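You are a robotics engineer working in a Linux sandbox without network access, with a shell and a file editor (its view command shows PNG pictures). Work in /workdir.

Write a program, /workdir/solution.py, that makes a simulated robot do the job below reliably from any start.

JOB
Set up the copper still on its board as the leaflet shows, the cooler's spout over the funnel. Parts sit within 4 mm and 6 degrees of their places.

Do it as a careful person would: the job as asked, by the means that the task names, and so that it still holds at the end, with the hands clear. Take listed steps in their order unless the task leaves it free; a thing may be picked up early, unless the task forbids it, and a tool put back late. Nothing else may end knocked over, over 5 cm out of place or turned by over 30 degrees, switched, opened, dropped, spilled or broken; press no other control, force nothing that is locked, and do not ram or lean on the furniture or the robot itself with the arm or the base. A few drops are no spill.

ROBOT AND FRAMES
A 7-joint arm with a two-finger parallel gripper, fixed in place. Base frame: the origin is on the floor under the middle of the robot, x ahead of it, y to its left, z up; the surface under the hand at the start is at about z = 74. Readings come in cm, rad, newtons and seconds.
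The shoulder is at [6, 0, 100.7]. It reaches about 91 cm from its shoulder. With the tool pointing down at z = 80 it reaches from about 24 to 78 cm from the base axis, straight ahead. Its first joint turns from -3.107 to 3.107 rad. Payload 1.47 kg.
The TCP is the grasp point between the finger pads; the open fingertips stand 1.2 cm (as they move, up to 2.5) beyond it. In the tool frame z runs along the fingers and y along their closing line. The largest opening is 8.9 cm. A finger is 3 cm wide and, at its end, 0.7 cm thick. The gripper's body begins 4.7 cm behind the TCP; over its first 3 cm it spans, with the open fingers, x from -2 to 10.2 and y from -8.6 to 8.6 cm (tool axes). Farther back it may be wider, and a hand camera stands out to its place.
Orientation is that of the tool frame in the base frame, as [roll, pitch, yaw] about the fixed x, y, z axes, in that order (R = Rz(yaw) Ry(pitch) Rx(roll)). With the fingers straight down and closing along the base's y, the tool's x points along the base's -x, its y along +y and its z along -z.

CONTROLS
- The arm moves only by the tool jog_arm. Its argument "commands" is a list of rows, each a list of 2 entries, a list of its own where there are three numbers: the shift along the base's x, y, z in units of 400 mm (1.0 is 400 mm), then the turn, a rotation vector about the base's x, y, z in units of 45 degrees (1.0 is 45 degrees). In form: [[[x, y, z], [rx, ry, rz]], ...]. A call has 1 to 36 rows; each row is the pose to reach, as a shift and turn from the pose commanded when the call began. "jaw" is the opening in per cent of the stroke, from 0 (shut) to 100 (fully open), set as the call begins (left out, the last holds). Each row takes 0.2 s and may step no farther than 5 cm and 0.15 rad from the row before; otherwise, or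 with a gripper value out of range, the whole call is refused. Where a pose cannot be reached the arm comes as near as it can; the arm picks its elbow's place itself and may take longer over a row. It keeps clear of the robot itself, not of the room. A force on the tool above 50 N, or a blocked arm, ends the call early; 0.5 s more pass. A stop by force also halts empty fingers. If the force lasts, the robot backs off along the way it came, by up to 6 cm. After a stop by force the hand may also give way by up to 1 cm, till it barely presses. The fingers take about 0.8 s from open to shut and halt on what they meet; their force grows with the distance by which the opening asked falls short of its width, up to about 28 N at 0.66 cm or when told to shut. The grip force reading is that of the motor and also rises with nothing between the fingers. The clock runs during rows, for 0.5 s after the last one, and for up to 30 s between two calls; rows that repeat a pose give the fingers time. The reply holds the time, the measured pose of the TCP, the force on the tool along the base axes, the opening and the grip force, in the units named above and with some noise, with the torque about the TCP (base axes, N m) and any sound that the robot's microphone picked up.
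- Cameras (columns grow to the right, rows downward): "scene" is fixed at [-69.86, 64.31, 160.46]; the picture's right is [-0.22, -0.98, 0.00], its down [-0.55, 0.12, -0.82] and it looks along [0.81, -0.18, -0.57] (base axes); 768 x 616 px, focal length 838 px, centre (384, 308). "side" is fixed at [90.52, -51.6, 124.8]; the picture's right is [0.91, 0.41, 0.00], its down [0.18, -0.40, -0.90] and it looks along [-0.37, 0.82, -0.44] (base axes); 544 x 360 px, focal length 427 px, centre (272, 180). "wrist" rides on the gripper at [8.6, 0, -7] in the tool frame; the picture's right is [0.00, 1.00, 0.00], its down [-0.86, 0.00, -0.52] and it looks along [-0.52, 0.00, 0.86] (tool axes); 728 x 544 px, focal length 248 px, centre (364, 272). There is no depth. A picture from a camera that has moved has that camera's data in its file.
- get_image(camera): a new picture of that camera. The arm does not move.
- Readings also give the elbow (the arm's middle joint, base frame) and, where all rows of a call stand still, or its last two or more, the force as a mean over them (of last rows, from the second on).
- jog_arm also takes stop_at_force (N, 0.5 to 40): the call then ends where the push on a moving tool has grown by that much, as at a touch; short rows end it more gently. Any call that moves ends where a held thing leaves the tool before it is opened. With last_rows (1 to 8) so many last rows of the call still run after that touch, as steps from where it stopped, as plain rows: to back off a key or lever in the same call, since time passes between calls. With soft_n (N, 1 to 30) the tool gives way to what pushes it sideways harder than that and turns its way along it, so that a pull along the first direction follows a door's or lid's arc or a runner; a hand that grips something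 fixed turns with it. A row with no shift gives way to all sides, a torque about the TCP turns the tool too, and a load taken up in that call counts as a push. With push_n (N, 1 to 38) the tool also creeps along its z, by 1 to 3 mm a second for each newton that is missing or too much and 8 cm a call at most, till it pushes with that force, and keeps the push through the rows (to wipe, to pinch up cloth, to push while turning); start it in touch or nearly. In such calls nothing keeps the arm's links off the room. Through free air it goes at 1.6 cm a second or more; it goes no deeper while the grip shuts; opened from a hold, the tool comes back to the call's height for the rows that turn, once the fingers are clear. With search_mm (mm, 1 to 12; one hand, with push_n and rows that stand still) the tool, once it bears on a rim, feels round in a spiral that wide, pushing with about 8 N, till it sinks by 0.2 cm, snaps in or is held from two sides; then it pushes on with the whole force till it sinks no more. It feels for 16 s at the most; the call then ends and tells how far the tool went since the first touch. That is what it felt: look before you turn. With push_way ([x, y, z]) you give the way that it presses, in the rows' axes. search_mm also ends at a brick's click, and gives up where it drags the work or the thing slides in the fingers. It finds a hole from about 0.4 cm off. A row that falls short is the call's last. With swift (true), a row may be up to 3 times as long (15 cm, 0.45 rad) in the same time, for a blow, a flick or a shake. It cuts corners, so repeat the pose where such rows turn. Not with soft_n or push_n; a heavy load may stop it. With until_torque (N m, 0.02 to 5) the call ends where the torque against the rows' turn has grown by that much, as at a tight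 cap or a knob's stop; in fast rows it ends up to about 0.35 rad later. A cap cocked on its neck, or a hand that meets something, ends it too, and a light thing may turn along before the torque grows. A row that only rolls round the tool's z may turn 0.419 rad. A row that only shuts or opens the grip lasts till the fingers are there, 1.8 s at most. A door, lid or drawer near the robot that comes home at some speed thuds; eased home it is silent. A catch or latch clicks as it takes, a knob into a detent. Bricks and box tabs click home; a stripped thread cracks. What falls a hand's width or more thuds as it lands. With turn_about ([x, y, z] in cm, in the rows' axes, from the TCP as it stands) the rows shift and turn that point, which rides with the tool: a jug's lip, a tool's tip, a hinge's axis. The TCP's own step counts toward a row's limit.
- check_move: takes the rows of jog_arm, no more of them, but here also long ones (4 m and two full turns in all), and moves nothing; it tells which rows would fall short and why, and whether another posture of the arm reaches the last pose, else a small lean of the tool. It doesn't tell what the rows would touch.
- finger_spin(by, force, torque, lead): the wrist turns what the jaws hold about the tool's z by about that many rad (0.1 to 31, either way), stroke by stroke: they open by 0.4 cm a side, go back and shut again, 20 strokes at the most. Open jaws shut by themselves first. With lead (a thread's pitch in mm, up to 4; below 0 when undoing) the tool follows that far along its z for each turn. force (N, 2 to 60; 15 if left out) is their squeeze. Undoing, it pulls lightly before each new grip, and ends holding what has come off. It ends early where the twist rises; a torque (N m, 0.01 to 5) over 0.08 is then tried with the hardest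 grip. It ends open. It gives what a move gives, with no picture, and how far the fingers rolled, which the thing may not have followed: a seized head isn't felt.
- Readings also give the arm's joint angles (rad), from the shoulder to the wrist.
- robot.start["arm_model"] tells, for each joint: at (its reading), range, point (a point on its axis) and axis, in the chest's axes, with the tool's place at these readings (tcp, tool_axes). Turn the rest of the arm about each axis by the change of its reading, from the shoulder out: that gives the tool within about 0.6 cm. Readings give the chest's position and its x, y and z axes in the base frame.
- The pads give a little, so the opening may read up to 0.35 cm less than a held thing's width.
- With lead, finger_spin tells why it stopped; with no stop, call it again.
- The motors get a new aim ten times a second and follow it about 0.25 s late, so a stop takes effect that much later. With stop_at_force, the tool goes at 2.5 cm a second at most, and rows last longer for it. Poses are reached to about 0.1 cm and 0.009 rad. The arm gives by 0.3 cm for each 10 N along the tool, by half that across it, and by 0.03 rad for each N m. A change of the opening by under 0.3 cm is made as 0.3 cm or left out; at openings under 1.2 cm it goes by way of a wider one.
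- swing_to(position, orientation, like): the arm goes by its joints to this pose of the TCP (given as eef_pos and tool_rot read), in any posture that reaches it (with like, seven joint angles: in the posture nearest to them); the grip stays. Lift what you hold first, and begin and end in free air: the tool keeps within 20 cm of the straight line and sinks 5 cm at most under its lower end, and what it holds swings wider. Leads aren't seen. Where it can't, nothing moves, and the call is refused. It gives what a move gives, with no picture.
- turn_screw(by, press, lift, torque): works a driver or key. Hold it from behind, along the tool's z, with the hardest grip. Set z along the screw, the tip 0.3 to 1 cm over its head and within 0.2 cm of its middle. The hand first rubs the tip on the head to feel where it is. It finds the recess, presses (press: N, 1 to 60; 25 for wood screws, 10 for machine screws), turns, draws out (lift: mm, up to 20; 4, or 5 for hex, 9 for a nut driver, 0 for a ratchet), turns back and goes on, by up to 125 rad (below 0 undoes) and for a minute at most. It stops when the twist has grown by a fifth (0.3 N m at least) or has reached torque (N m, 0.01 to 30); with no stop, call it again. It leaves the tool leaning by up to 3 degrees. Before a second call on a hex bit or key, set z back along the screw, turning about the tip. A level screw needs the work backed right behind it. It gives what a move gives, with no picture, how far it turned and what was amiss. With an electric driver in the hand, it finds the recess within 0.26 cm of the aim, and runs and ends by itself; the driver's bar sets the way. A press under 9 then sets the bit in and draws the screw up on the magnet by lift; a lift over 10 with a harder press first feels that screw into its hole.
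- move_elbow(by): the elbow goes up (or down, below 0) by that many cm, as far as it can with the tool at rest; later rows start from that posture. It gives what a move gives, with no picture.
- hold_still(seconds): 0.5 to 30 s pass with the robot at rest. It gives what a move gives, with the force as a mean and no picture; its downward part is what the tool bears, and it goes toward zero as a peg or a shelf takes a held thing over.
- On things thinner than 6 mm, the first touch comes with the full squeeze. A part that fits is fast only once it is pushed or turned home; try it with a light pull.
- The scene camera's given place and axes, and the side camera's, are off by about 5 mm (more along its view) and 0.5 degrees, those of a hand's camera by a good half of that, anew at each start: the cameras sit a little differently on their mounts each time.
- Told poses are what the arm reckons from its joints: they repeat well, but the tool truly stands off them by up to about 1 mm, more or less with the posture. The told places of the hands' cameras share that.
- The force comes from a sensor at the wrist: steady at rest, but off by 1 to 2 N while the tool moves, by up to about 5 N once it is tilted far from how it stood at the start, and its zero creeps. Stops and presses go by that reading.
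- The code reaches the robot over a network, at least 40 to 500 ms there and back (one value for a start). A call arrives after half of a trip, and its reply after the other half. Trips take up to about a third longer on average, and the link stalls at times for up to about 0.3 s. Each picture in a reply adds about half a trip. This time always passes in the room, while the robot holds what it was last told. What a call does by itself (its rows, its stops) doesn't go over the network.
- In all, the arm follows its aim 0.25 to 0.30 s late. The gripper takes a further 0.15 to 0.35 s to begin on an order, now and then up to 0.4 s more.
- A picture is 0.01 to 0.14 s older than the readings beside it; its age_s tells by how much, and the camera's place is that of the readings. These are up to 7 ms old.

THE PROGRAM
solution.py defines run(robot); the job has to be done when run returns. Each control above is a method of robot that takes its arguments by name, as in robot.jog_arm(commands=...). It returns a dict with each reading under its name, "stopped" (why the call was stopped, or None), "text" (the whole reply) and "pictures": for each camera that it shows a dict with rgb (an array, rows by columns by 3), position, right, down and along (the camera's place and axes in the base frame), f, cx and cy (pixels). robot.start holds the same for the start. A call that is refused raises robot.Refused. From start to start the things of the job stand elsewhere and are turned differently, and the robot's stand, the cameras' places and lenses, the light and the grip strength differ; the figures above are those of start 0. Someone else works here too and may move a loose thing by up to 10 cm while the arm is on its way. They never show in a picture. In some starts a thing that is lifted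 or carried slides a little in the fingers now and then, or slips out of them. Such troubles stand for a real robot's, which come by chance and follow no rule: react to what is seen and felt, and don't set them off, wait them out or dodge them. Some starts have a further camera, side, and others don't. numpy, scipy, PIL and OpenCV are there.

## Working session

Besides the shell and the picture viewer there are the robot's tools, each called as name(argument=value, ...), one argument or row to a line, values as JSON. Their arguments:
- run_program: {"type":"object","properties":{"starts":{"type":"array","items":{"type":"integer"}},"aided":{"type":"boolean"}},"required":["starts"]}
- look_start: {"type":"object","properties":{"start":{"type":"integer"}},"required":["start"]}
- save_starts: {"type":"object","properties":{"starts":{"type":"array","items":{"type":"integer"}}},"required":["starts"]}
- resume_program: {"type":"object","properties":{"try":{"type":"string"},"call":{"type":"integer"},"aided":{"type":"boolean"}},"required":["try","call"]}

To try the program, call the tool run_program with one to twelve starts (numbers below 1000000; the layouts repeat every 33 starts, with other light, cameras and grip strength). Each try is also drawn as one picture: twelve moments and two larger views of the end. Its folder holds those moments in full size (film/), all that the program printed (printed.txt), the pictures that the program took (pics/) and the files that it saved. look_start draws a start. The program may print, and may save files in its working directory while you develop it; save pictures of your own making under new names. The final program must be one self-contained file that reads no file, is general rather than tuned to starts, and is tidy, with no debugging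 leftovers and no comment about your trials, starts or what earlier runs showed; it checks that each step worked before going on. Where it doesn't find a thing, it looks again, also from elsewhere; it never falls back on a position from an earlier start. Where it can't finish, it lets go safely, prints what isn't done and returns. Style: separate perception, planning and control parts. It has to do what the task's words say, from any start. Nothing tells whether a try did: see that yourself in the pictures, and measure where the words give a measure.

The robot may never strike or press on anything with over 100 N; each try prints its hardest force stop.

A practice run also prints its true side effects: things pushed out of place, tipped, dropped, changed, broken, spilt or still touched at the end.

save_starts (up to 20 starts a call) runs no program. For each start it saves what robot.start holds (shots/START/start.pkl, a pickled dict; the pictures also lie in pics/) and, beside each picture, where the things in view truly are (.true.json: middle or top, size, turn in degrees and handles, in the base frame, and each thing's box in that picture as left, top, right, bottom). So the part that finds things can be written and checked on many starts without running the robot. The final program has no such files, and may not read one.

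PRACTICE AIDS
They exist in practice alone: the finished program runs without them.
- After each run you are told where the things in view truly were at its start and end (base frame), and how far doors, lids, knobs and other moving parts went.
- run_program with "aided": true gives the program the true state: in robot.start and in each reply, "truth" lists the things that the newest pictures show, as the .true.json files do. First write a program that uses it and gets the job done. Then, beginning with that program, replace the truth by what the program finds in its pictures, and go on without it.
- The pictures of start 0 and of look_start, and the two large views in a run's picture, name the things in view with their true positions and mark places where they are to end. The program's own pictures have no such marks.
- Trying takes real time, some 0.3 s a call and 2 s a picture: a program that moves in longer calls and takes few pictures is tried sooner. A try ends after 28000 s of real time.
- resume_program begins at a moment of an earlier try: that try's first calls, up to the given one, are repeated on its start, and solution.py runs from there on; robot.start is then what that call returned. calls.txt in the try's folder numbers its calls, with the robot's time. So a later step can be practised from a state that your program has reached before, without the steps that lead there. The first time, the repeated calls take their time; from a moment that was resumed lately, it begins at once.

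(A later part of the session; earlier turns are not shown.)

```bash
cd /workdir; cat src/f_plan.py
```

```text
# ======================================================================================
# Planning
# ======================================================================================

TILTS = np.radians([0, 10, -10, 20, -20, 30, -30, 38, 45, -45, 52, 60, -60, 68, -68, 78,
                    -78, 90, -90, 105, -105, 120, -120, 135, -135, 150, -150, 165, 180])
MOST_SLANT = np.radians(80)
STAND_OFF = 7.0
LIFT = 3.0
ROUTE_MARGIN = 2.5
ROUTE_BANDS = ((0, 95), (30, 76), (30, 66), (30, 56), (30, 46), (42, 95), (42, 66), (52, 95), (52, 66))
LEAST_GAP = 0.28
FREE_HEIGHT = BENCH + 17


def gaps(things, points, horizon=3.0):
    """For each point, the distance to the bench or the nearest thing, up to `horizon`."""
    flat = points.reshape(-1, 3)
    nearest = np.minimum(flat[:, 2] - BENCH, horizon)
    low, high = flat.min(0) - horizon, flat.max(0) + horizon
    for name, frame in things.items():
        shape = SHAPES[name]
        middle = apply(frame, shape.middle)
        if np.linalg.norm(middle - np.clip(middle, low, high)) < shape.size:
            near = np.flatnonzero(((flat - middle) ** 2).sum(1) < (shape.size + horizon) ** 2)
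            nearest[near] = np.minimum(nearest[near], shape.distance(apply(inverse(frame), flat[near])))
    return nearest.reshape(points.shape[:-1])


def finger_gap(things, tools, opening):
    return gaps(things, apply_each(tools, finger_points(opening, links=False)), 1.2).min(-1)


def arm_gap(things, joints):
    """For each posture, how far the arm is from the things and from the mast behind its shoulder."""
    spheres, radii = arm_spheres(joints)
    mast = np.linalg.norm(spheres[..., :2] - MAST, axis=-1) - MAST_RADIUS
    return (np.minimum(gaps(things, spheres, 11.0), mast) - radii).min(1)


def robot_gap(things, tools, joints, opening, load=None):
    """For each pose, how far the hand, the arm and the load (points in the tool frame) are from everything."""
    points = finger_points(opening) if load is None else np.vstack([finger_points(opening), load])
    return np.min([gaps(things, apply_each(tools, points)).min(1),
                   gaps(things, apply_each(tools, BODY_POINTS), 3.4).min(1) - 0.3, arm_gap(things, joints)], axis=0)


def backed_off(tools, by):
    return shifted(tools, -by * tools[..., :3, 2])


def separation(a, b):
    """The distance and the angle between two poses."""
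    return np.linalg.norm(a[:3, 3] - b[:3, 3]), np.linalg.norm(vector_of(b[:3, :3] @ a[:3, :3].T))


class Line:
    """A straight move of the tool."""

    def __init__(self, start, end):
        self.start, self.end = start, end

    def at(self, share):
        turn = vector_of(self.end[:3, :3] @ self.start[:3, :3].T)
        return pose(self.start[:3, 3] * (1 - share) + self.end[:3, 3] * share, rot_of(turn * share) @ self.start[:3, :3])

    def count(self, step, turn):
        """How many steps of at most this length and this turn the move takes."""
        marks = [self.at(share) for share in np.linspace(0, 1, 7)]
        parts = np.array([separation(a, b) for a, b in zip(marks, marks[1:])])
        return max(1, int(np.ceil(6 * (parts / [step, turn]).max())))

    def sampled(self, step=2.0, turn=0.12):
        return np.array([self.at(share) for share in np.linspace(0, 1, self.count(step, turn) + 1)])


class Sweep(Line):
    """A move that goes round the shoulder and keeps an upright load upright."""

    def __init__(self, start, end):
        super().__init__(start, end)
        self.first, self.last = to_polar(start), to_polar(end)

    def at(self, share):
        return from_polar(self.first * (1 - share) + self.last * share)


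def plan_line(things, start, end, joints, opening, least=LEAST_GAP / 2):
    """The joint angles at the end of a straight move, or None if the move is not free."""
    tools = Line(start, end).sampled(1.2)
    track = joints_along(tools, joints)
    if track is None or robot_gap(things, tools, track, opening).min() < least:
        return None
    return track[-1]


def route_options(start, end, lowest):
    """Ways from one pose to another, the shortest first: up, across and down."""
    first, last = to_polar(start), to_polar(end)
    options = []
    for height in np.arange(max(min(first[2], last[2]), lowest), 126, 3.0):
        for near, far in ROUTE_BANDS:
            if 95 > far > max(first[1], last[1]) or 30 < near < min(first[1], last[1]):
                continue
            vias = [np.r_[p[0], np.clip(p[1], near, far), max(p[2], height), p[3:]] for p in (first, last)]
            marks = [start, from_polar(vias[0]), from_polar(vias[1]), end]
            length = sum(separation(a, b)[0] for a, b in zip(marks, marks[1:]))
            options.append((length + 0.2 * height, marks))
    for _, marks in sorted(options, key=lambda option: option[0]):
        yield [Sweep(a, b) for a, b in zip(marks, marks[1:]) if max(separation(a, b)) > 0.01]


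def plan_route(things, start, end, joints, opening, load=None, lowest=0.0):
    """Free sweeps between two poses and the joint angles after them, or None."""
    ends = np.array([start, end])
    hand = np.vstack([finger_points(opening), BODY_POINTS] + ([] if load is None else [load]))
    end_gaps = robot_gap(things, ends, np.array([joints, usual_joints(ends[1:])[0][0]]), opening, load)
    if max(separation(start, end)) <= 0.01:
        return [], joints
    for legs in route_options(start, end, lowest):
        tools = np.vstack([leg.sampled() for leg in legs])
        away = np.linalg.norm(tools[:, None, :2, 3] - ends[:, :2, 3], axis=2)
        needed = np.minimum((end_gaps - 0.4 * np.abs(end_gaps) + 0.25 * away).min(1), ROUTE_MARGIN)
        if (gaps(things, apply_each(tools, hand)).min(1) < needed).any():
            continue
        track = joints_along(tools, joints)
        if track is not None and (robot_gap(things, tools, track, opening, load) >= needed).all():
            return legs, track[-1]
    return None


def plan_straightening(things, tool, joints, opening, load=None):
    """Postures, short free ways apart, that bring the elbow up while the tool stays where it is."""
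    postures = [joints]
    least = min(robot_gap(things, tool[None], joints[None], opening, load)[0] - 0.5, 1.5)
    while abs(postures[-1][2]) > 0.15 and least > 0.4:
        guess = postures[-1] - np.clip(postures[-1], -0.25, 0.25) * (np.arange(7) == 2)
        posture, reached = solve_joints(tool[None], guess[None], 16, np.arange(7) != 2)
        track = np.linspace(postures[-1], posture[0], 5)
        if (not reached[0] or np.abs(track[-1] - track[0]).max() > 0.7 or abs(track[-1, 4]) > max(1.3, abs(track[0, 4]))
                or robot_gap(things, forward(track)[0], track, opening, load).min() < least):
            break
        postures.append(posture[0])
    return postures[1:]


def plan_unwinding(things, goal, joints, opening, load=None):
    """Postures on the joints' straight way to the usual posture at a pose; none if that way is not free."""
    track = np.linspace(joints, usual_joints(goal[None])[0][0], 41)
    return track[4::4] if robot_gap(things, forward(track)[0], track, opening, load).min() > ROUTE_MARGIN else []


def open_width(grip, spare):
    return min(grip.width + 2 * spare, FULL_OPENING)


def attitudes(grip, ends, turns):
    """The tool's possible orientations on a part that goes between two poses, each with a cost, the best first."""
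    downs = [-(frame @ turns)[:, 2, :3] for frame in ends]
    found = []
    for tilt in TILTS:
        for roll in grip.rolls:
            for flip in (0, np.pi) if grip.fold < SPINS or grip.pinch else (0,):
                rotation = rot_of(np.multiply(grip.roll_axis, roll)) @ rot_y(-tilt) @ DOWN @ rot_z(flip)
                slants = [np.arccos(np.clip((down @ rot_z(grip.phase) @ rotation[:, 2]).max(), -1, 1)) for down in downs]
                cost = abs(tilt) * (2.2 if grip.pinch else 1.2) + max(0.0, -rotation[2, 0]) + 1.5 * abs(roll - grip.rolls[0])
                if max(slants) < MOST_SLANT:
                    found.append((0.8 * np.hypot(*slants) if any(map(is_tipped, ends)) else cost, rotation))
    return sorted(found, key=lambda attitude: attitude[0])


def grasps_at(step, rotation):
    """The tool poses on a part that have this orientation, with a cost for a poor hold, the best first."""
    grip, tip = step.grip, fingertip(step.grip.width)
    band = np.linspace(*grip.band, 16)
    spots = grid([0] if grip.pinch or grip.spins == 1 else steps(1.0, 0.5), np.arange(0.1, 2.3, 0.15))
    grasps = poses(band.mean(0) - np.c_[spots[:, 0], 0 * spots[:, 0], tip - spots[:, 1]] @ rotation.T, rotation)
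    sinks = np.arange(0, 2.01, 0.1)
    local = ((band - sinks[:, None, None] * UP)[None] - grasps[:, None, None, :3, 3]) @ rotation
    borne = (np.abs(local[..., 0]) < PAD_HALF_WIDTH - 0.1) & (local[..., 2] < tip - 0.1) & (local[..., 2] > tip - 3.0)
    length = borne[:, 0].mean(1) * np.linalg.norm(band[-1] - band[0])
    depth = borne.any(2).mean(1)
    cost = 1.5 * np.maximum(0, 1 - length / 1.2) + 1.5 * (1 - depth) + 0.15 * np.abs(spots[:, 0]) + 0.02 * spots[:, 1]
    free = length > 0.3
    fingers = finger_points(grip.width)
    hand = np.vstack([fingers + np.sign(fingers) * [0, 0.6 if grip.pinch else 0.2, 0],
                      finger_points(open_width(grip, 0.9)), BODY_POINTS])
    grasps = pose(rotation=rot_z(grip.phase)) @ grasps
    free &= SHAPES[step.part].distance(apply_each(grasps, hand)).min(1) > 0.13
    order = [index for index in np.argsort(cost) if free[index]]
    return grasps[order], cost[order]


def posture_costs(things, tools, rise, opening):
    """For each tool pose: how awkward it is to get there, to rise and to back off; infinite where it cannot."""
    marks = np.vstack([tools, backed_off(tools, STAND_OFF), shifted(tools, rise * UP)])
    joints, reached = usual_joints(marks)
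    cost = (0.12 * np.abs(joints[:, 6]) + 0.25 * np.abs(joints[:, 4]) + 0.6 * np.maximum(0, np.abs(joints[:, 6]) - 2.0)
            + 2.0 * np.maximum(0, 0.85 - joints[:, 3]) + 2.0 * np.maximum(0, joints[:, 3] - 2.9))
    reached &= np.abs([to_polar(tool)[3] for tool in marks]) < 2.9
    gap = np.minimum(gaps(things, apply_each(marks, BODY_POINTS)).min(1) - 0.3, arm_gap(things, joints))
    gap = np.minimum(gap, gaps(things, apply_each(marks, finger_points(opening)[-60:])).min(1) + 1.0)
    cost += 0.5 * np.maximum(0, 2.0 - gap)
    return np.where(reached & (gap > 0.3), cost, np.inf).reshape(3, -1).max(0)


def crowding_costs(things, tools, grip):
    """A cost for fingers that come close to other things; infinite where they would touch."""
    gap = np.minimum(finger_gap(things, tools, grip.width), finger_gap(things, tools, open_width(grip, 0.5)))
    room = finger_gap(things, tools, open_width(grip, 0.9))
    return np.where(gap > LEAST_GAP, 0.25 * (2.4 - gap - room) + 2.0 * np.maximum(0, 0.45 - gap), np.inf)


@dataclass
class Transfer:
    """How a part is moved: the tool's poses where it is taken and where it is let go."""
    step: Step
    pick: np.ndarray
    place: np.ndarray
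    grasp: np.ndarray
    opening: float = 0.0
    route: list = None

    @property
    def goal(self):
        return self.place @ inverse(self.grasp)

    def regrasp(self, grasp):
        self.place, self.grasp = self.goal @ grasp, grasp


def lift_of(step, things):
    """How far the part is raised straight up when it is taken."""
    home = STEP_OF[step.part]
    seated = np.linalg.norm(things[step.part][:2, 3] - apply(things['board'], home.place)[:2]) < 4
    return home.rise if seated else LIFT


def transfer_options(step, things):
    """Pairs of a way to take the part and a way to set it down, the best first."""
    grip, others = step.grip, without(things, step.part)
    ends = ((things[step.part], lift_of(step, things)), (seat_of(step, things), step.rise))
    turns = poses(np.zeros((grip.spins, 3)), [rot_z(a) for a in 2 * np.pi * np.arange(grip.spins) / grip.spins])
    index = np.arange(grip.spins)
    matching = np.where((index[:, None] - index) * grip.fold % grip.spins == 0, 0, np.inf)
    options = []
    for base_cost, rotation in attitudes(grip, [frame for frame, _ in ends], turns):
        while options and options[0][0] < base_cost + 1.0:
            yield options.pop(0)[1]
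        grasps, hold_costs = grasps_at(step, rotation)
        if not len(grasps):
            continue
        sides = []
        for frame, height in ends:
            tools = frame @ turns @ grasps[:, None]
            costs = np.tile(posture_costs(others, tools[0], height, grip.width), (len(grasps), 1))
            usable = np.isfinite(costs[0])
            if not usable.any():
                break
            costs[:, usable] += crowding_costs(others, tools[:, usable], grip)
            sides.append((tools, costs))
        else:
            (picks, pick_costs), (places, place_costs) = sides
            total = base_cost + hold_costs[:, None, None] + pick_costs[:, :, None] + place_costs[:, None] + matching
            for _ in range(6):
                g, i, j = np.unravel_index(np.argmin(total), total.shape)
                if np.isfinite(total[g, i, j]):
                    options.append((total[g, i, j], Transfer(step, picks[g, i], places[g, j], turns[i] @ grasps[g])))
                    total[:, i] += 0.3
                    total[:, :, j] += 0.3
                    total[:, i, j] = np.inf
            options.sort(key=lambda option: option[0])
    yield from (option[1] for option in options)


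def load_points(part, grasp):
    return apply(inverse(grasp), SHAPES[part].skin(1.3)[0])


def widest_opening(things, tool, grip):
    """As wide an opening as the things around the fingers leave room for."""
    tools = np.array([backed_off(tool, by) for by in (0, 1.5, 3)])
    widths = [open_width(grip, spare) for spare in ((0.45,) if grip.deeper else (1.2, 0.9, 0.7, 0.5))]
    room = [min(finger_gap(things, tools, width).min(), 0.6) for width in widths]
    return next(width for width, gap in zip(widths, room) if gap >= max(room) - 0.1)


def can_set_down(transfer, things, tool, joints):
    """Whether the held part can be carried from this pose to its place, and let go there."""
    step = transfer.step
    hover = shifted(transfer.place, step.rise * UP)
    way = plan_route(things, tool, hover, joints, step.grip.width, load_points(step.part, transfer.grasp))
    at = way if way is None else plan_line(things, hover, transfer.place, way[1], step.grip.width)
    clear = backed_off(transfer.place, STAND_OFF)
    return at is not None and plan_line(things, transfer.place, clear, at, open_width(step.grip, 0.5)) is not None


def plan_transfer(step, things, tool, joints, tries=40):
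    """The best transfer of which every move is free, or None."""
    others = without(things, step.part)
    for transfer, _ in zip(transfer_options(step, things), range(tries)):
        transfer.opening = widest_opening(others, transfer.pick, step.grip)
        ready, lifted = backed_off(transfer.pick, STAND_OFF), shifted(transfer.pick, lift_of(step, things) * UP)
        way = plan_route(things, tool, ready, joints, transfer.opening, lowest=FREE_HEIGHT)
        if way is None:
            continue
        transfer.route, at = way
        at = plan_line(others, ready, transfer.pick, at, transfer.opening)
        at = at if at is None else plan_line(others, transfer.pick, lifted, at, step.grip.width)
        if at is not None and can_set_down(transfer, others, lifted, at):
            return transfer
    return None


def built_before(step, things):
    """Where the things will be when it is this step's turn."""
    return {**things, **{earlier.part: things['board'] @ pose(earlier.place) for earlier in STEPS[:STEPS.index(STEP_OF[step.part])]}}


def free_spots(part, things, bench, near):
    """Poses in which a part can stand on the bench with room round it, the handiest first."""
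    if part == 'pipe':
        return [things['cradle']] if 'cradle' in things else []
    places = grid(*[middle + steps(64, 2.0) for middle in SHOULDER[:2]], [BENCH + 9])
    distance = np.linalg.norm(places[:, :2] - SHOULDER[:2], axis=1)
    places = places[(distance > 32) & (distance < 62) & (depth_in(bench, places) > 0.7 * SHAPES[part].size)]
    taken = np.vstack([apply(frame, SHAPES[name].skin(2.0)[0]) for name, frame in things.items()])
    room = np.array([np.linalg.norm(taken[:, :2] - place[:2], axis=1).min() for place in places]) - SHAPES[part].size
    places, room = places[room > 1.5] * [1, 1, 0] + BENCH * UP, room[room > 1.5]
    merit = np.minimum(room, 8) - 0.1 * np.linalg.norm(places[:, :2] - near[:2], axis=1)
    return [pose(places[index]) for index in best_apart(places, merit, 3, 12)]


def aside_poses(part, things, bench, rest):
    """Poses on free spots for a part that rests like this; if it lies, with its top not away from the robot."""
    for spot in free_spots(part, things, bench, things[part][:3, 3]):
        if is_tipped(rest):
            yaws = heading(SHOULDER - spot[:3, 3]) - heading(rest[:3, 2]) + np.array([0, 0.8, -0.8, 1.5, -1.5])
        else:
            yaws = np.arange(6 if part == 'bucket' else 1) * np.pi / 3
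        for yaw in yaws:
            goal = pose(rotation=rot_z(yaw)) @ rest
            yield spot @ shifted(goal, -apply(goal, SHAPES[part].middle) * [1, 1, 0] * is_tipped(rest))


def plan_aside(step, things, bench, tool, joints, helps, rest=np.eye(4)):
    """A transfer that sets a part aside so that `helps` holds for the things afterwards, or None."""
    for goal in aside_poses(step.part, things, bench, rest):
        transfer = plan_transfer(step.aside(goal), things, tool, joints, 12)
        if transfer is not None and helps({**things, step.part: goal}):
            return transfer
    return None


def poised_over(part, things):
    """A tool pose high over a part, and its joint angles."""
    tool = from_polar([heading(things[part][:3, 3] - SHOULDER), 40, BENCH + 42, 0, 0, 0])
    return tool, usual_joints(tool[None])[0][0]


def can_do(step, things):
    """Whether a step could be done with the things standing like this."""
    return plan_transfer(step, things, *poised_over(step.part, things), 20) is not None


def can_take(step, things):
    """Whether the fingers can get at a part at all."""
    return next(transfer_options(step.aside(things[step.part]), things), None) is not None


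def plan_progress(step, things, bench, tool, joints):
    """The transfer that does a step; else one that stands the part up on a free spot, or lays it so that it can be."""
    def stand_up(holder, now, *start):
        return plan_aside(holder, now, bench, *start, lambda later: can_do(step, later))

    def in_reach(later):
        return can_do(step, later) or stand_up(step, later, *poised_over(step.part, later)) is not None

    frame = things[step.part]
    rests = [rest for rest in sorted(rests_of(step.part), key=lean_of) + [on_side(step.part)]
             if lean_of(frame) - 2.0 < lean_of(rest) < min(lean_of(frame) + 0.2, 2.6) and step.part != 'pipe']
    transfer = None
    for holder in [step] + [replace(step, grip=step.spare)] * (step.spare is not None and is_tipped(frame)):
        if transfer is None and can_take(holder, things):
            transfer = plan_transfer(holder, things, tool, joints) or stand_up(holder, things, tool, joints)
            for rest in rests:
                transfer = transfer or plan_aside(holder, things, bench, tool, joints, in_reach, rest)
    return transfer


def plan_next(step, things, bench, tool, joints):
    """A transfer that brings a step nearer, if need be by clearing a neighbour away; or None."""
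    transfer = plan_progress(step, things, bench, tool, joints)
    place = things[step.part][:3, 3]
    loose = {other.part: np.linalg.norm(things[other.part][:3, 3] - place) - SHAPES[other.part].size
             for other in steps_left(things) if other.part != step.part and other.part in things}
    near = [name for name in sorted(loose, key=loose.get) if loose[name] < 12][:4]
    for group in [[name] for name in near] + [near[:count] for count in range(2, len(near) + 1)]:
        def helps(later):
            return plan_progress(step, without(later, *group[1:]), bench, *poised_over(step.part, later)) is not None

        if transfer is None and helps(without(things, group[0])):
            transfer = plan_aside(STEP_OF[group[0]], things, bench, tool, joints, helps)
    return transfer


def plan_early(step, things, bench, tool, joints):
    """A transfer that fetches a part now if the still, as it grows, would bar the way to it; else None."""
    def in_reach(now):
        return can_do(step, built_before(step, now))

    far = np.linalg.norm(things[step.part][:2, 3] - SHOULDER[:2]) > 60
    return plan_aside(step, things, bench, tool, joints, in_reach) if far and not in_reach(things) else None


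def plan_set_down(transfer, things, bench, tool, joints):
    """A transfer that leaves the part in the hand on a free spot, or None."""
    step, grasp = transfer.step, transfer.grasp
    for spot in free_spots(step.part, things, bench, tool[:3, 3]):
        yaws = [0] if step.part == 'pipe' else steps(np.pi, np.pi / 8)
        goals = np.array([turned(spot, rot_z(yaw), spot[:3, 3]) for yaw in yaws])
        costs = posture_costs(things, goals @ grasp, LIFT, step.grip.width) + crowding_costs(things, goals @ grasp, step.grip)
        for index in np.argsort(costs)[:3]:
            option = Transfer(step.aside(goals[index]), transfer.pick, goals[index] @ grasp, grasp)
            if np.isfinite(costs[index]) and can_set_down(option, things, tool, joints):
                return option
    return None


def survey_views(bearing, side):
    """Polar poses from which the camera sees the whole bench, round the board's bearing."""
    rows = [(-0.6, 57, 104, 0, -0.55), (0, 57, 104, 0, -0.55), (0.6, 57, 104, 0, -0.55), (0.65, 35, 102, 0, -0.4),
            (0, 33, 102, 0, -0.4), (-0.65, 35, 102, 0, -0.4), (0, 48, 97, -1.9, -0.1), (0, 48, 97, 1.9, -0.1)]
    return [np.array([bearing + side * offset, distance, height, side * twist, 0, lean]) for offset, distance, height, twist, lean in rows]


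def other_views(bearing):
    """Polar poses that look at the bench from elsewhere and from nearer."""
    rows = [(offset, 34, 95, twist, -0.3) for offset, twist in ((-1.1, 0), (-0.65, 1.2), (-0.2, -1.2), (0.2, 1.2), (0.65, -1.2), (1.1, 0))]
    rows += [(offset, 62, 102, 0, -0.5) for offset in (1.0, 0.3, -0.3, -1.0)]
    return [np.array([bearing + offset, distance, height, twist, 0, lean]) for offset, distance, height, twist, lean in rows]


def views_of(place, height=19.0):
    """Polar poses that look at one place from three sides."""
    bearing, distance = heading(place - SHOULDER), np.linalg.norm(place[:2] - SHOULDER[:2])
    top = place[2] + height
    if distance > 64:
        far = min((distance - 64) / 24, 1.0)
        return [np.array([bearing + side * 0.16, 65 + 8 * far, top + 1, -side * 0.6, 0, -0.38 - 0.22 * far]) for side in (0, 1, -1)]
    return [np.array([bearing, max(distance + 2, 31), top, twist, 0, -0.35]) for twist in (0, 1.5, -1.5)]


def plan_view(things, view, tool, joints, opening, load=None):
    """A way to a polar pose, or to the nearest free one above it or farther out; None if there is none."""
    for rise, out in sorted(grid(np.arange(0, 25, 3.0), np.arange(0, 13, 3.0)).tolist(), key=lambda shift: shift[0] + 1.4 * shift[1]):
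        goal = from_polar(view + [0, out, rise, 0, 0, 0.025 * out * np.cos(view[3])])
        posture, reached = usual_joints(goal[None])
        if reached[0] and robot_gap(things, goal[None], posture, opening, load)[0] > 2.9:
            way = plan_route(things, tool, goal, joints, opening, load, FREE_HEIGHT)
            if way is not None:
                return way[0]
    return None
```

```bash
cd /workdir; cat src/g_control.py
```

```text
# ======================================================================================
# Control
# ======================================================================================

TOUCH = 4.0
ROWS_PER_CALL = 36
SEATED = 0.3
NUDGES = np.vstack([np.zeros(3), circle(0.22, 0, 6), np.zeros(3), circle(0.42, 0, 6)])
MOST_MOVES = 8
MOST_SETBACKS = 40
MOST_REPEATS = 8


class Setback(Exception):
    """A move did not do what it was meant to do; `place` is where to look for the cause."""

    def __init__(self, text, place=None):
        super().__init__(text)
        self.place = place


def eased(count):
    """Shares of a way of so many steps, with shorter steps at its ends."""
    index = np.arange(count + 2)
    speeds = np.minimum(1, 0.35 * np.minimum(index + 1, count + 2 - index))
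    return np.cumsum(speeds) / speeds.sum()


class Arm:
    """The robot's controls, in poses and cm."""

    def __init__(self, robot):
        self.robot, self.reading = robot, robot.start

    @property
    def twisted(self):
        """Whether the elbow or the wrist has wandered far from the usual posture."""
        return abs(self.joints[2]) > 1.2 or abs(self.joints[4]) > 1.4

    @property
    def tool(self):
        return pose(self.reading['eef_pos'], Rotation.from_euler('xyz', self.reading['tool_rot']).as_matrix())

    @property
    def joints(self):
        return np.array(self.reading['joint angles'])

    @property
    def opening(self):
        return self.reading['opening']

    def _call(self, control, **arguments):
        try:
            self.reading = control(**arguments)
        except self.robot.Refused as refusal:
            raise Setback(f'the robot refused a move ({refusal})') from None

    def jog(self, tools, opening=None, **options):
        """Passes through the poses, one to a row; returns why it stopped early, if it did."""
        if opening is not None:
            options['jaw'] = float(np.clip(100 * opening / FULL_OPENING, 0, 100))
        for first in range(0, len(tools), ROWS_PER_CALL):
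            now = self.tool
            rows = [[((tool[:3, 3] - now[:3, 3]) / 40).tolist(), (vector_of(tool[:3, :3] @ now[:3, :3].T) / (np.pi / 4)).tolist()]
                    for tool in tools[first:first + ROWS_PER_CALL]]
            self._call(self.robot.jog_arm, commands=rows, **options)
            if self.reading['stopped']:
                return self.reading['stopped']
        return None

    def glide(self, legs, step=4.4, turn=0.13, opening=None):
        """Runs along the legs, slowing down at the ends of each."""
        calls = [[]]
        for leg in legs:
            tools = [leg.at(share) for share in eased(leg.count(step, turn))]
            if calls[-1] and len(calls[-1]) + len(tools) > ROWS_PER_CALL:
                calls.append([])
            calls[-1] += tools
        for tools in calls:
            stopped = self.jog(tools or [self.tool], opening)
            if stopped or (tools and separation(self.tool, tools[-1])[0] > 1.0):
                raise Setback(f'the arm did not get through ({stopped})')

    def move_to(self, tool, step=2.0):
        self.glide([Line(self.tool, tool)], step, 0.08)

    def try_to(self, tool, step=2.0):
        """Goes straight toward a pose, as far as the arm reaches."""
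        line = Line(self.tool, tool)
        stopped = self.jog([line.at(share) for share in eased(line.count(step, 0.08))])
        if stopped:
            raise Setback(f'the arm did not get through ({stopped})')

    def feel_along(self, marks, force=TOUCH):
        """Goes through (pose, step) marks until it touches something; tells why it stopped on the way."""
        starts = [self.tool] + [tool for tool, _ in marks]
        tools = [row for start, (end, step) in zip(starts, marks) for row in Line(start, end).sampled(step, 0.03)[1:]]
        return self.jog(tools, stop_at_force=force)

    def swing_to(self, tool, posture=None):
        """Goes by its joints to a pose in free air, in this posture or else in the usual one."""
        posture = usual_joints(tool[None])[0][0] if posture is None else posture
        angles = Rotation.from_matrix(tool[:3, :3]).as_euler('xyz')
        self._call(self.robot.swing_to, position=tool[:3, 3].tolist(), orientation=angles.tolist(), like=posture.tolist())

    def set_opening(self, opening):
        self.jog([self.tool], opening)

    def photo(self, mount):
        return Picture(self.robot.get_image(camera='wrist')['pictures']['wrist'], mount, self.tool, self.opening)


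class Lookout:
    """Takes the hand's camera to where it sees the things."""

    def __init__(self, arm, watch):
        self.arm, self.watch = arm, watch
        self.bearing = to_polar(arm.tool)[0]

    def photo(self):
        return self.arm.photo(self.watch.mount)

    def go_to(self, view):
        """Goes to a polar pose, or a free one above it; tells whether there was a way."""
        legs = plan_view(self.watch.things, view, self.arm.tool, self.arm.joints, self.arm.opening)
        if legs is not None:
            self.arm.glide(legs)
        return legs is not None

    def withdraw(self):
        self.go_to(np.array([to_polar(self.arm.tool)[0], 36, BENCH + 44, 0, 0, -0.3]))

    def photos_from(self, views):
        pictures = []
        for view in views:
            self.straighten()
            if self.go_to(view):
                pictures.append(self.photo())
        return pictures

    def straighten(self, things=None, load=None):
        """Brings the elbow back up where it has wandered: on the spot if there is room, else high over everything."""
        arm, tool = self.arm, self.arm.tool
        if abs(arm.joints[2]) > 0.35:
            with suppress(Setback):
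                for posture in plan_straightening(things or self.watch.things, tool, arm.joints, arm.opening, load):
                    arm.swing_to(tool, posture)
        if arm.twisted:
            self.untwist(things, load)

    def untwist(self, things=None, load=None):
        """Brings the arm into its usual posture, high over everything."""
        arm, things = self.arm, things or self.watch.things
        high = np.array([to_polar(arm.tool)[0], 42, BENCH + 46 + 8 * (load is not None), 0, 0, -0.3 * (load is None)])
        legs = plan_view(things, high, arm.tool, arm.joints, arm.opening, load)
        if legs is not None:
            arm.glide(legs)
        else:
            now = to_polar(arm.tool)
            arm.feel_along([(from_polar([now[0], min(now[1], 58), max(now[2] + 1, high[2]), *now[3:]]), 0.5)], 2 * TOUCH)
        if arm.tool[2, 3] < high[2] - 14:
            raise Setback('the arm cannot rise')
        self._swing_to(from_polar(high), things, load)

    def _swing_to(self, goal, things, load=None):
        """Swings into the usual posture at a pose: at once, or where that is refused, bit by bit."""
        arm = self.arm
        try:
            arm.swing_to(goal)
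        except Setback:
            for posture in plan_unwinding(things, goal, arm.joints, arm.opening, load):
                arm.swing_to(forward(posture[None])[0][0], posture)

    def survey(self):
        """Finds all the things at the start."""
        arm, watch = self.arm, self.watch
        with suppress(Setback):
            arm.move_to(shifted(arm.tool, UP * max(0, BENCH + 33 - arm.tool[2, 3])), 4.0)
        self._swing_to(from_polar([self.bearing, 50, BENCH + 33, 0, 0, -0.4]), watch.things)
        self.bearing = watch.board_bearing(arm.robot.start['pictures']['scene'])
        pictures = self.photos_from(survey_views(self.bearing, 1 if to_polar(arm.tool)[0] < self.bearing else -1))
        watch.find_all(pictures, self.middle)
        if 'board' in watch.things:
            self.bearing = heading(watch.things['board'][:3, 3] - SHOULDER)
        self._find_missing(pictures, self.middle, 66, 2)
        if self.wanted:
            self._find_missing(pictures + self.photos_from(other_views(self.bearing)), self.middle, 66, 4)

    @property
    def middle(self):
        return from_polar([self.bearing, 55, BENCH, 0, 0, 0])[:3, 3]

    @property
    def wanted(self):
        return [name for name in self.watch.missing if name == 'board' or name in STEP_OF]

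    def _find_missing(self, pictures, middle, reach, ways):
        """Seeks what is missing in the pictures, and takes a closer look at what they show only faintly."""
        watch = self.watch
        for _ in range(2):
            if watch.missing:
                watch.find(watch.missing, pictures, middle, reach, ways)
            faint = [name for name in watch.things if name in STEP_OF and watch.certainty[name] < SURE]
            for name in faint:
                pictures += self._look_closely(name, ways)
            if not set(faint) & set(self.wanted):
                return

    def _look_closely(self, name, ways):
        watch = self.watch
        place = apply(watch.things[name], SHAPES[name].middle)
        pictures = self.photos_from(views_of(place, 11 + SHAPES[name].size))
        if pictures:
            watch.find([name], pictures, place, 2 * SHAPES[name].size + 4, ways)
        watch.certainty[name] = SURE
        return pictures

    def search(self, place):
        """Checks the things round a place and seeks what is lost, there and then everywhere."""
        watch, pictures = self.watch, []
        for views, middle, reach in ((views_of(np.r_[place[:2], BENCH], 24), place, 26),
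                                     (survey_views(self.bearing, 1), self.middle, 66), (other_views(self.bearing), self.middle, 66)):
            pictures += self.photos_from(views)
            watch.forget(*watch.gone(pictures, watch.things))
            if pictures:
                self._find_missing(pictures, middle, reach, 4)
            if not self.wanted:
                return

    def expect(self, picture, names):
        """Raises a setback if the picture shows that any of these things has gone from its place."""
        gone = self.watch.gone([picture], names)
        if gone:
            place = self.watch.things[gone[0]][:3, 3]
            self.watch.forget(*gone)
            raise Setback(f'not where it was: the {", the ".join(gone)}', place)

    def check_placed(self, step, seat):
        """Sees how a part sits that has just been let go, from other sides too if there is doubt."""
        watch, part = self.watch, step.part
        pictures = [self.photo()]
        watch.note(part, watch.at_seat(part, seat, pictures))
        if watch.certainty[part] < LIKELY + 0.05 or misfit(step, watch.things) > 0.7 or part == 'bucket':
            pictures += self.photos_from(views_of(apply(seat, SHAPES[part].middle), 11 + SHAPES[part].size))
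            watch.note(part, watch.at_seat(part, seat, pictures))
        if watch.certainty[part] < GONE:
            watch.forget(part)
            raise Setback(f'the {part} did not stay where it was put', seat[:3, 3])
        if watch.certainty[part] < LIKELY + 0.05:
            watch.dim.add(part)
        watch.certainty[part] = SURE
        if step.spot is None:
            watch.placed.add(part)


class Mover:
    """Takes a part, carries it and sets it down."""

    def __init__(self, arm, lookout):
        self.arm, self.lookout, self.watch = arm, lookout, lookout.watch
        self.transfer, self.grasp, self.grip_opening = None, None, 0.0

    @property
    def others(self):
        return without(self.watch.things, self.transfer.step.part)

    @property
    def holding(self):
        return self.transfer is not None and self.arm.opening > 0.25

    def move(self, transfer):
        if self._approach(transfer):
            self._take(transfer)
            self._deliver()

    def _approach(self, transfer):
        """Goes up to the part and looks at it; tells whether the plan still fits."""
        watch, part = self.watch, transfer.step.part
        self.arm.glide(transfer.route, opening=transfer.opening)
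        picture, before = self.lookout.photo(), watch.things[part]
        sighting = watch.follow(part, [picture])
        distance, angle = separation(sighting.frame @ transfer.grasp, transfer.pick)
        if sighting.score < LIKELY - 0.05 or (has_yaw(part) and distance > 0.5):
            watch.forget(part)
            raise Setback(f'the {part} is not where it was', before[:3, 3])
        watch.things[part] = sighting.frame
        self.lookout.expect(picture, watch.neighbours(part))
        transfer.pick = sighting.frame @ transfer.grasp
        return distance < 0.5 and angle < 0.15

    def _take(self, transfer):
        """Closes on the part, which the pads then centre and square between them, and lifts it."""
        arm, step, pick = self.arm, transfer.step, transfer.pick
        frame, lift, grip = self.watch.things[step.part], lift_of(step, self.watch.things), step.grip
        arm.feel_along([(backed_off(pick, 4.5), 0.5), (backed_off(pick, 0.6), 0.5), (backed_off(pick, -grip.deeper), 0.2)])
        reached = (arm.tool[:3, 3] - pick[:3, 3]) @ pick[:3, 2] > -0.3
        if reached:
            if grip.deeper:
                arm.move_to(shifted(arm.tool, 0.08 * UP))
            off = inverse(pick) @ arm.tool
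            transfer.regrasp(transfer.grasp @ pose(off[:3, 3] * [1, 0, 1], rot_y(vector_of(off[:3, :3])[1])))
            arm.set_opening(0)
        if not reached or abs(arm.opening - grip.width + 0.1) > min(0.6, 0.5 * grip.width):
            arm.set_opening(transfer.opening)
            arm.move_to(backed_off(pick, STAND_OFF))
            self.watch.forget(step.part)
            raise Setback(f'the fingers missed the {step.part}', frame[:3, 3])
        self.transfer, self.grasp, self.grip_opening = transfer, transfer.grasp, arm.opening
        self.watch.placed.discard(step.part)
        arm.move_to(shifted(arm.tool, lift * UP), 1.0)

    def _check_hold(self):
        change, self.grip_opening = abs(self.arm.opening - self.grip_opening), self.arm.opening
        if not self.holding or change > 0.5:
            raise Setback(f'the {self.transfer.step.part} has slipped')

    def _deliver(self):
        arm, transfer = self.arm, self.transfer
        step = transfer.step
        self._check_hold()
        way = plan_route(self.others, arm.tool, shifted(transfer.place, step.rise * UP), arm.joints, arm.opening,
                         load_points(step.part, transfer.grasp))
        if way is None:
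            raise Setback(f'there is no free way for the {step.part}')
        arm.glide(way[0], 3.2, 0.11)
        self._line_up()
        self._lower()
        seat = shifted(transfer.goal, (arm.tool - transfer.place)[:3, 3] * [1, 1, 0])
        self.watch.things[step.part] = seat
        self._let_go()
        self.lookout.check_placed(step, seat)

    def _line_up(self):
        """Looks at the held part and its seat until it hangs right over it."""
        arm, watch, transfer = self.arm, self.watch, self.transfer
        step = transfer.step
        for _ in range(3):
            self._check_hold()
            picture = self.lookout.photo()
            spin = inverse(seat_of(step, watch.things))[:3, :3] @ transfer.goal[:3, :3]
            sighting = watch.in_hand(step, picture, self.grasp)
            if sighting.support < 0.33:
                if step.spot is None:
                    raise Setback(f'the {step.part} does not hang as it should')
                return
            watch.things[step.part] = sighting.frame
            transfer.grasp = inverse(sighting.frame) @ picture.tool
            self.lookout.expect(picture, step.bases)
            for base in step.bases:
                watch.settle(base, picture)
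            transfer.place = seat_of(step, watch.things) @ pose(rotation=spin) @ transfer.grasp
            hover = shifted(transfer.place, step.rise * UP)
            distance, angle = separation(arm.tool, hover)
            if distance < 0.6 and angle < 0.06:
                return
            arm.move_to(hover)

    def _lower(self):
        """Lowers the part till it touches; where it catches on a rim, tries again a little to the side."""
        arm, transfer = self.arm, self.transfer
        step = transfer.step
        short = self._feel_down(transfer.place)
        for nudge in NUDGES if step.spot is None or step.part == 'pipe' else []:
            if short < SEATED or (nudge.any() and short > step.entry + 0.5):
                break
            if nudge.any():
                arm.move_to(shifted(arm.tool, 0.5 * UP), 0.5)
            else:
                arm.move_to(shifted(transfer.place, step.rise * UP), 1.0)
                self._line_up()
            short = self._feel_down(shifted(transfer.place, nudge))
        if short >= SEATED and step.spot is None:
            arm.move_to(shifted(transfer.place, step.rise * UP), 1.0)
            raise Setback(f'the {step.part} does not go into its place')

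    def _feel_down(self, place):
        """Goes down to a pose, and on from each touch for as long as the part sinks; returns how far short it ends."""
        arm, step = self.arm, self.transfer.step
        short = arm.tool[2, 3] - place[2, 3]
        while True:
            marks = [(min(short, step.rise - 0.8), 0.4), (step.entry + 0.3, 0.4), (0.4, 0.15 + 0.03 * step.entry), (-0.8, 0.12)]
            arm.feel_along([(shifted(place, height * UP), pace) for height, pace in marks if height <= short], 3.0)
            self._check_hold()
            before, short = short, arm.tool[2, 3] - place[2, 3]
            if short < SEATED or short > before - 0.15:
                return short
            place = shifted(place, (arm.tool - place)[:3, 3] * [1, 1, 0])

    def _let_go(self):
        arm = self.arm
        arm.set_opening(widest_opening(self.others, arm.tool, self.transfer.step.grip))
        self.transfer = None
        arm.try_to(backed_off(arm.tool, STAND_OFF), 1.6)

    def empty_hand(self):
        """Sets down what the hand still holds; forgets where a part is that it has lost."""
        arm, watch = self.arm, self.watch
        if self.holding:
            arm.set_opening(0)
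        if self.holding:
            self.grip_opening = arm.opening
            self.lookout.straighten(self.others, load_points(self.transfer.step.part, self.transfer.grasp))
            transfer = plan_set_down(self.transfer, self.others, watch.bench, arm.tool, arm.joints)
            back = self.transfer.step.aside(self.transfer.pick @ inverse(self.transfer.grasp))
            self.transfer = transfer or replace(self.transfer, step=back, place=self.transfer.pick)
            self._deliver()
        elif self.transfer is not None:
            watch.forget(self.transfer.step.part)
            self.transfer = None
            arm.move_to(shifted(arm.tool, LIFT * UP))

    def put_down(self):
        """Lowers a part that cannot be carried anywhere till something bears it, and lets go."""
        if self.holding:
            self.arm.feel_along([(shifted(self.arm.tool, (BENCH - self.arm.tool[2, 3]) * UP), 0.5)], 3.0)
            self.watch.forget(self.transfer.step.part)
            self._let_go()


class Job:
    """Builds the still step by step, and deals with what goes wrong on the way."""

    def __init__(self, robot):
        self.arm = Arm(robot)
        self.watch = Watch(self.arm.tool, robot.start['pictures']['wrist'])
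        self.lookout = Lookout(self.arm, self.watch)
        self.mover = Mover(self.arm, self.lookout)
        self.moves = dict.fromkeys(STEP_OF, 0)
        self.placings = dict.fromkeys(STEP_OF, 0)
        self.unchecked = list(STEPS)

    def _plan(self, planner, step):
        self.lookout.straighten()
        return planner(step, self.watch.things, self.watch.bench, self.arm.tool, self.arm.joints)

    def _fetch_early(self):
        while self.unchecked:
            step = self.unchecked.pop()
            transfer = self._plan(plan_early, step) if step.part in self.watch.things else None
            if transfer is not None:
                self.unchecked += [step] * (self.moves[step.part] < 2)
                self.moves[step.part] += 1
                self.mover.move(transfer)

    def _next_step(self):
        left = steps_left(self.watch.things, [part for part, count in self.placings.items() if count > 2])
        return left[0] if left else None

    def _work(self):
        """Does the steps that are left; returns what keeps it from going on, if anything does."""
        if 'board' not in self.watch.things:
            return 'the board cannot be found'
        self._fetch_early()
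        while step := self._next_step():
            if step.part not in self.watch.things:
                self.lookout.search(self.lookout.middle)
                if step.part not in self.watch.things:
                    return f'the {step.part} cannot be found'
                continue
            if self.moves[step.part] >= MOST_MOVES:
                return f'the {step.part} cannot be put in its place'
            self.moves[step.part] += 1
            transfer = self._plan(plan_next, step)
            if transfer is None:
                self.lookout.untwist()
                transfer = self._plan(plan_next, step)
            if transfer is None:
                self.moves[step.part] += 2
                place = self.watch.things[step.part][:3, 3]
                self.watch.forget(step.part)
                raise Setback(f'the {step.part} cannot be reached', place)
            self.mover.move(transfer)
            self.placings[step.part] += misfit(step, self.watch.things) < 2
        self._inspect()
        return None

    def _inspect(self):
        """Looks the finished still over from both ends."""
        board = self.watch.things['board']
        for along in (RECEIVER, STILL):
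            for picture in self.lookout.photos_from(views_of(apply(board, [along, 0, 0]), 36)[:1]):
                self.lookout.expect(picture, [*STEP_OF, 'board'])

    def run(self):
        trouble, obstacle, setbacks = None, 'too much went wrong', []
        while len(setbacks) < MOST_SETBACKS:
            try:
                if self.watch.bench is None:
                    self.lookout.survey()
                elif trouble is not None:
                    self.mover.empty_hand()
                    self.lookout.search(trouble)
                obstacle = self._work()
                break
            except Setback as setback:
                print(f'Setback: {setback}.')
                trouble = self.arm.tool[:3, 3] if setback.place is None else setback.place
                setbacks.append(str(setback))
                if setbacks[-MOST_REPEATS:].count(str(setback)) == MOST_REPEATS:
                    break
        self._finish(obstacle)

    def _finish(self, obstacle):
        """Leaves the hand empty and clear, and tells what is not done."""
        for action in (self.mover.empty_hand, self.mover.put_down, self.lookout.withdraw):
            try:
                action()
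            except Setback as setback:
                print(f'While taking the hand clear: {setback}.')
        left = [step.part for step in steps_left(self.watch.things)]
        if obstacle:
            print(f'Stopped: {obstacle}.')
        print(f'Not done: {", ".join(left)}.' if left else 'The still is set up.')


def run(robot):
    Job(robot).run()
```

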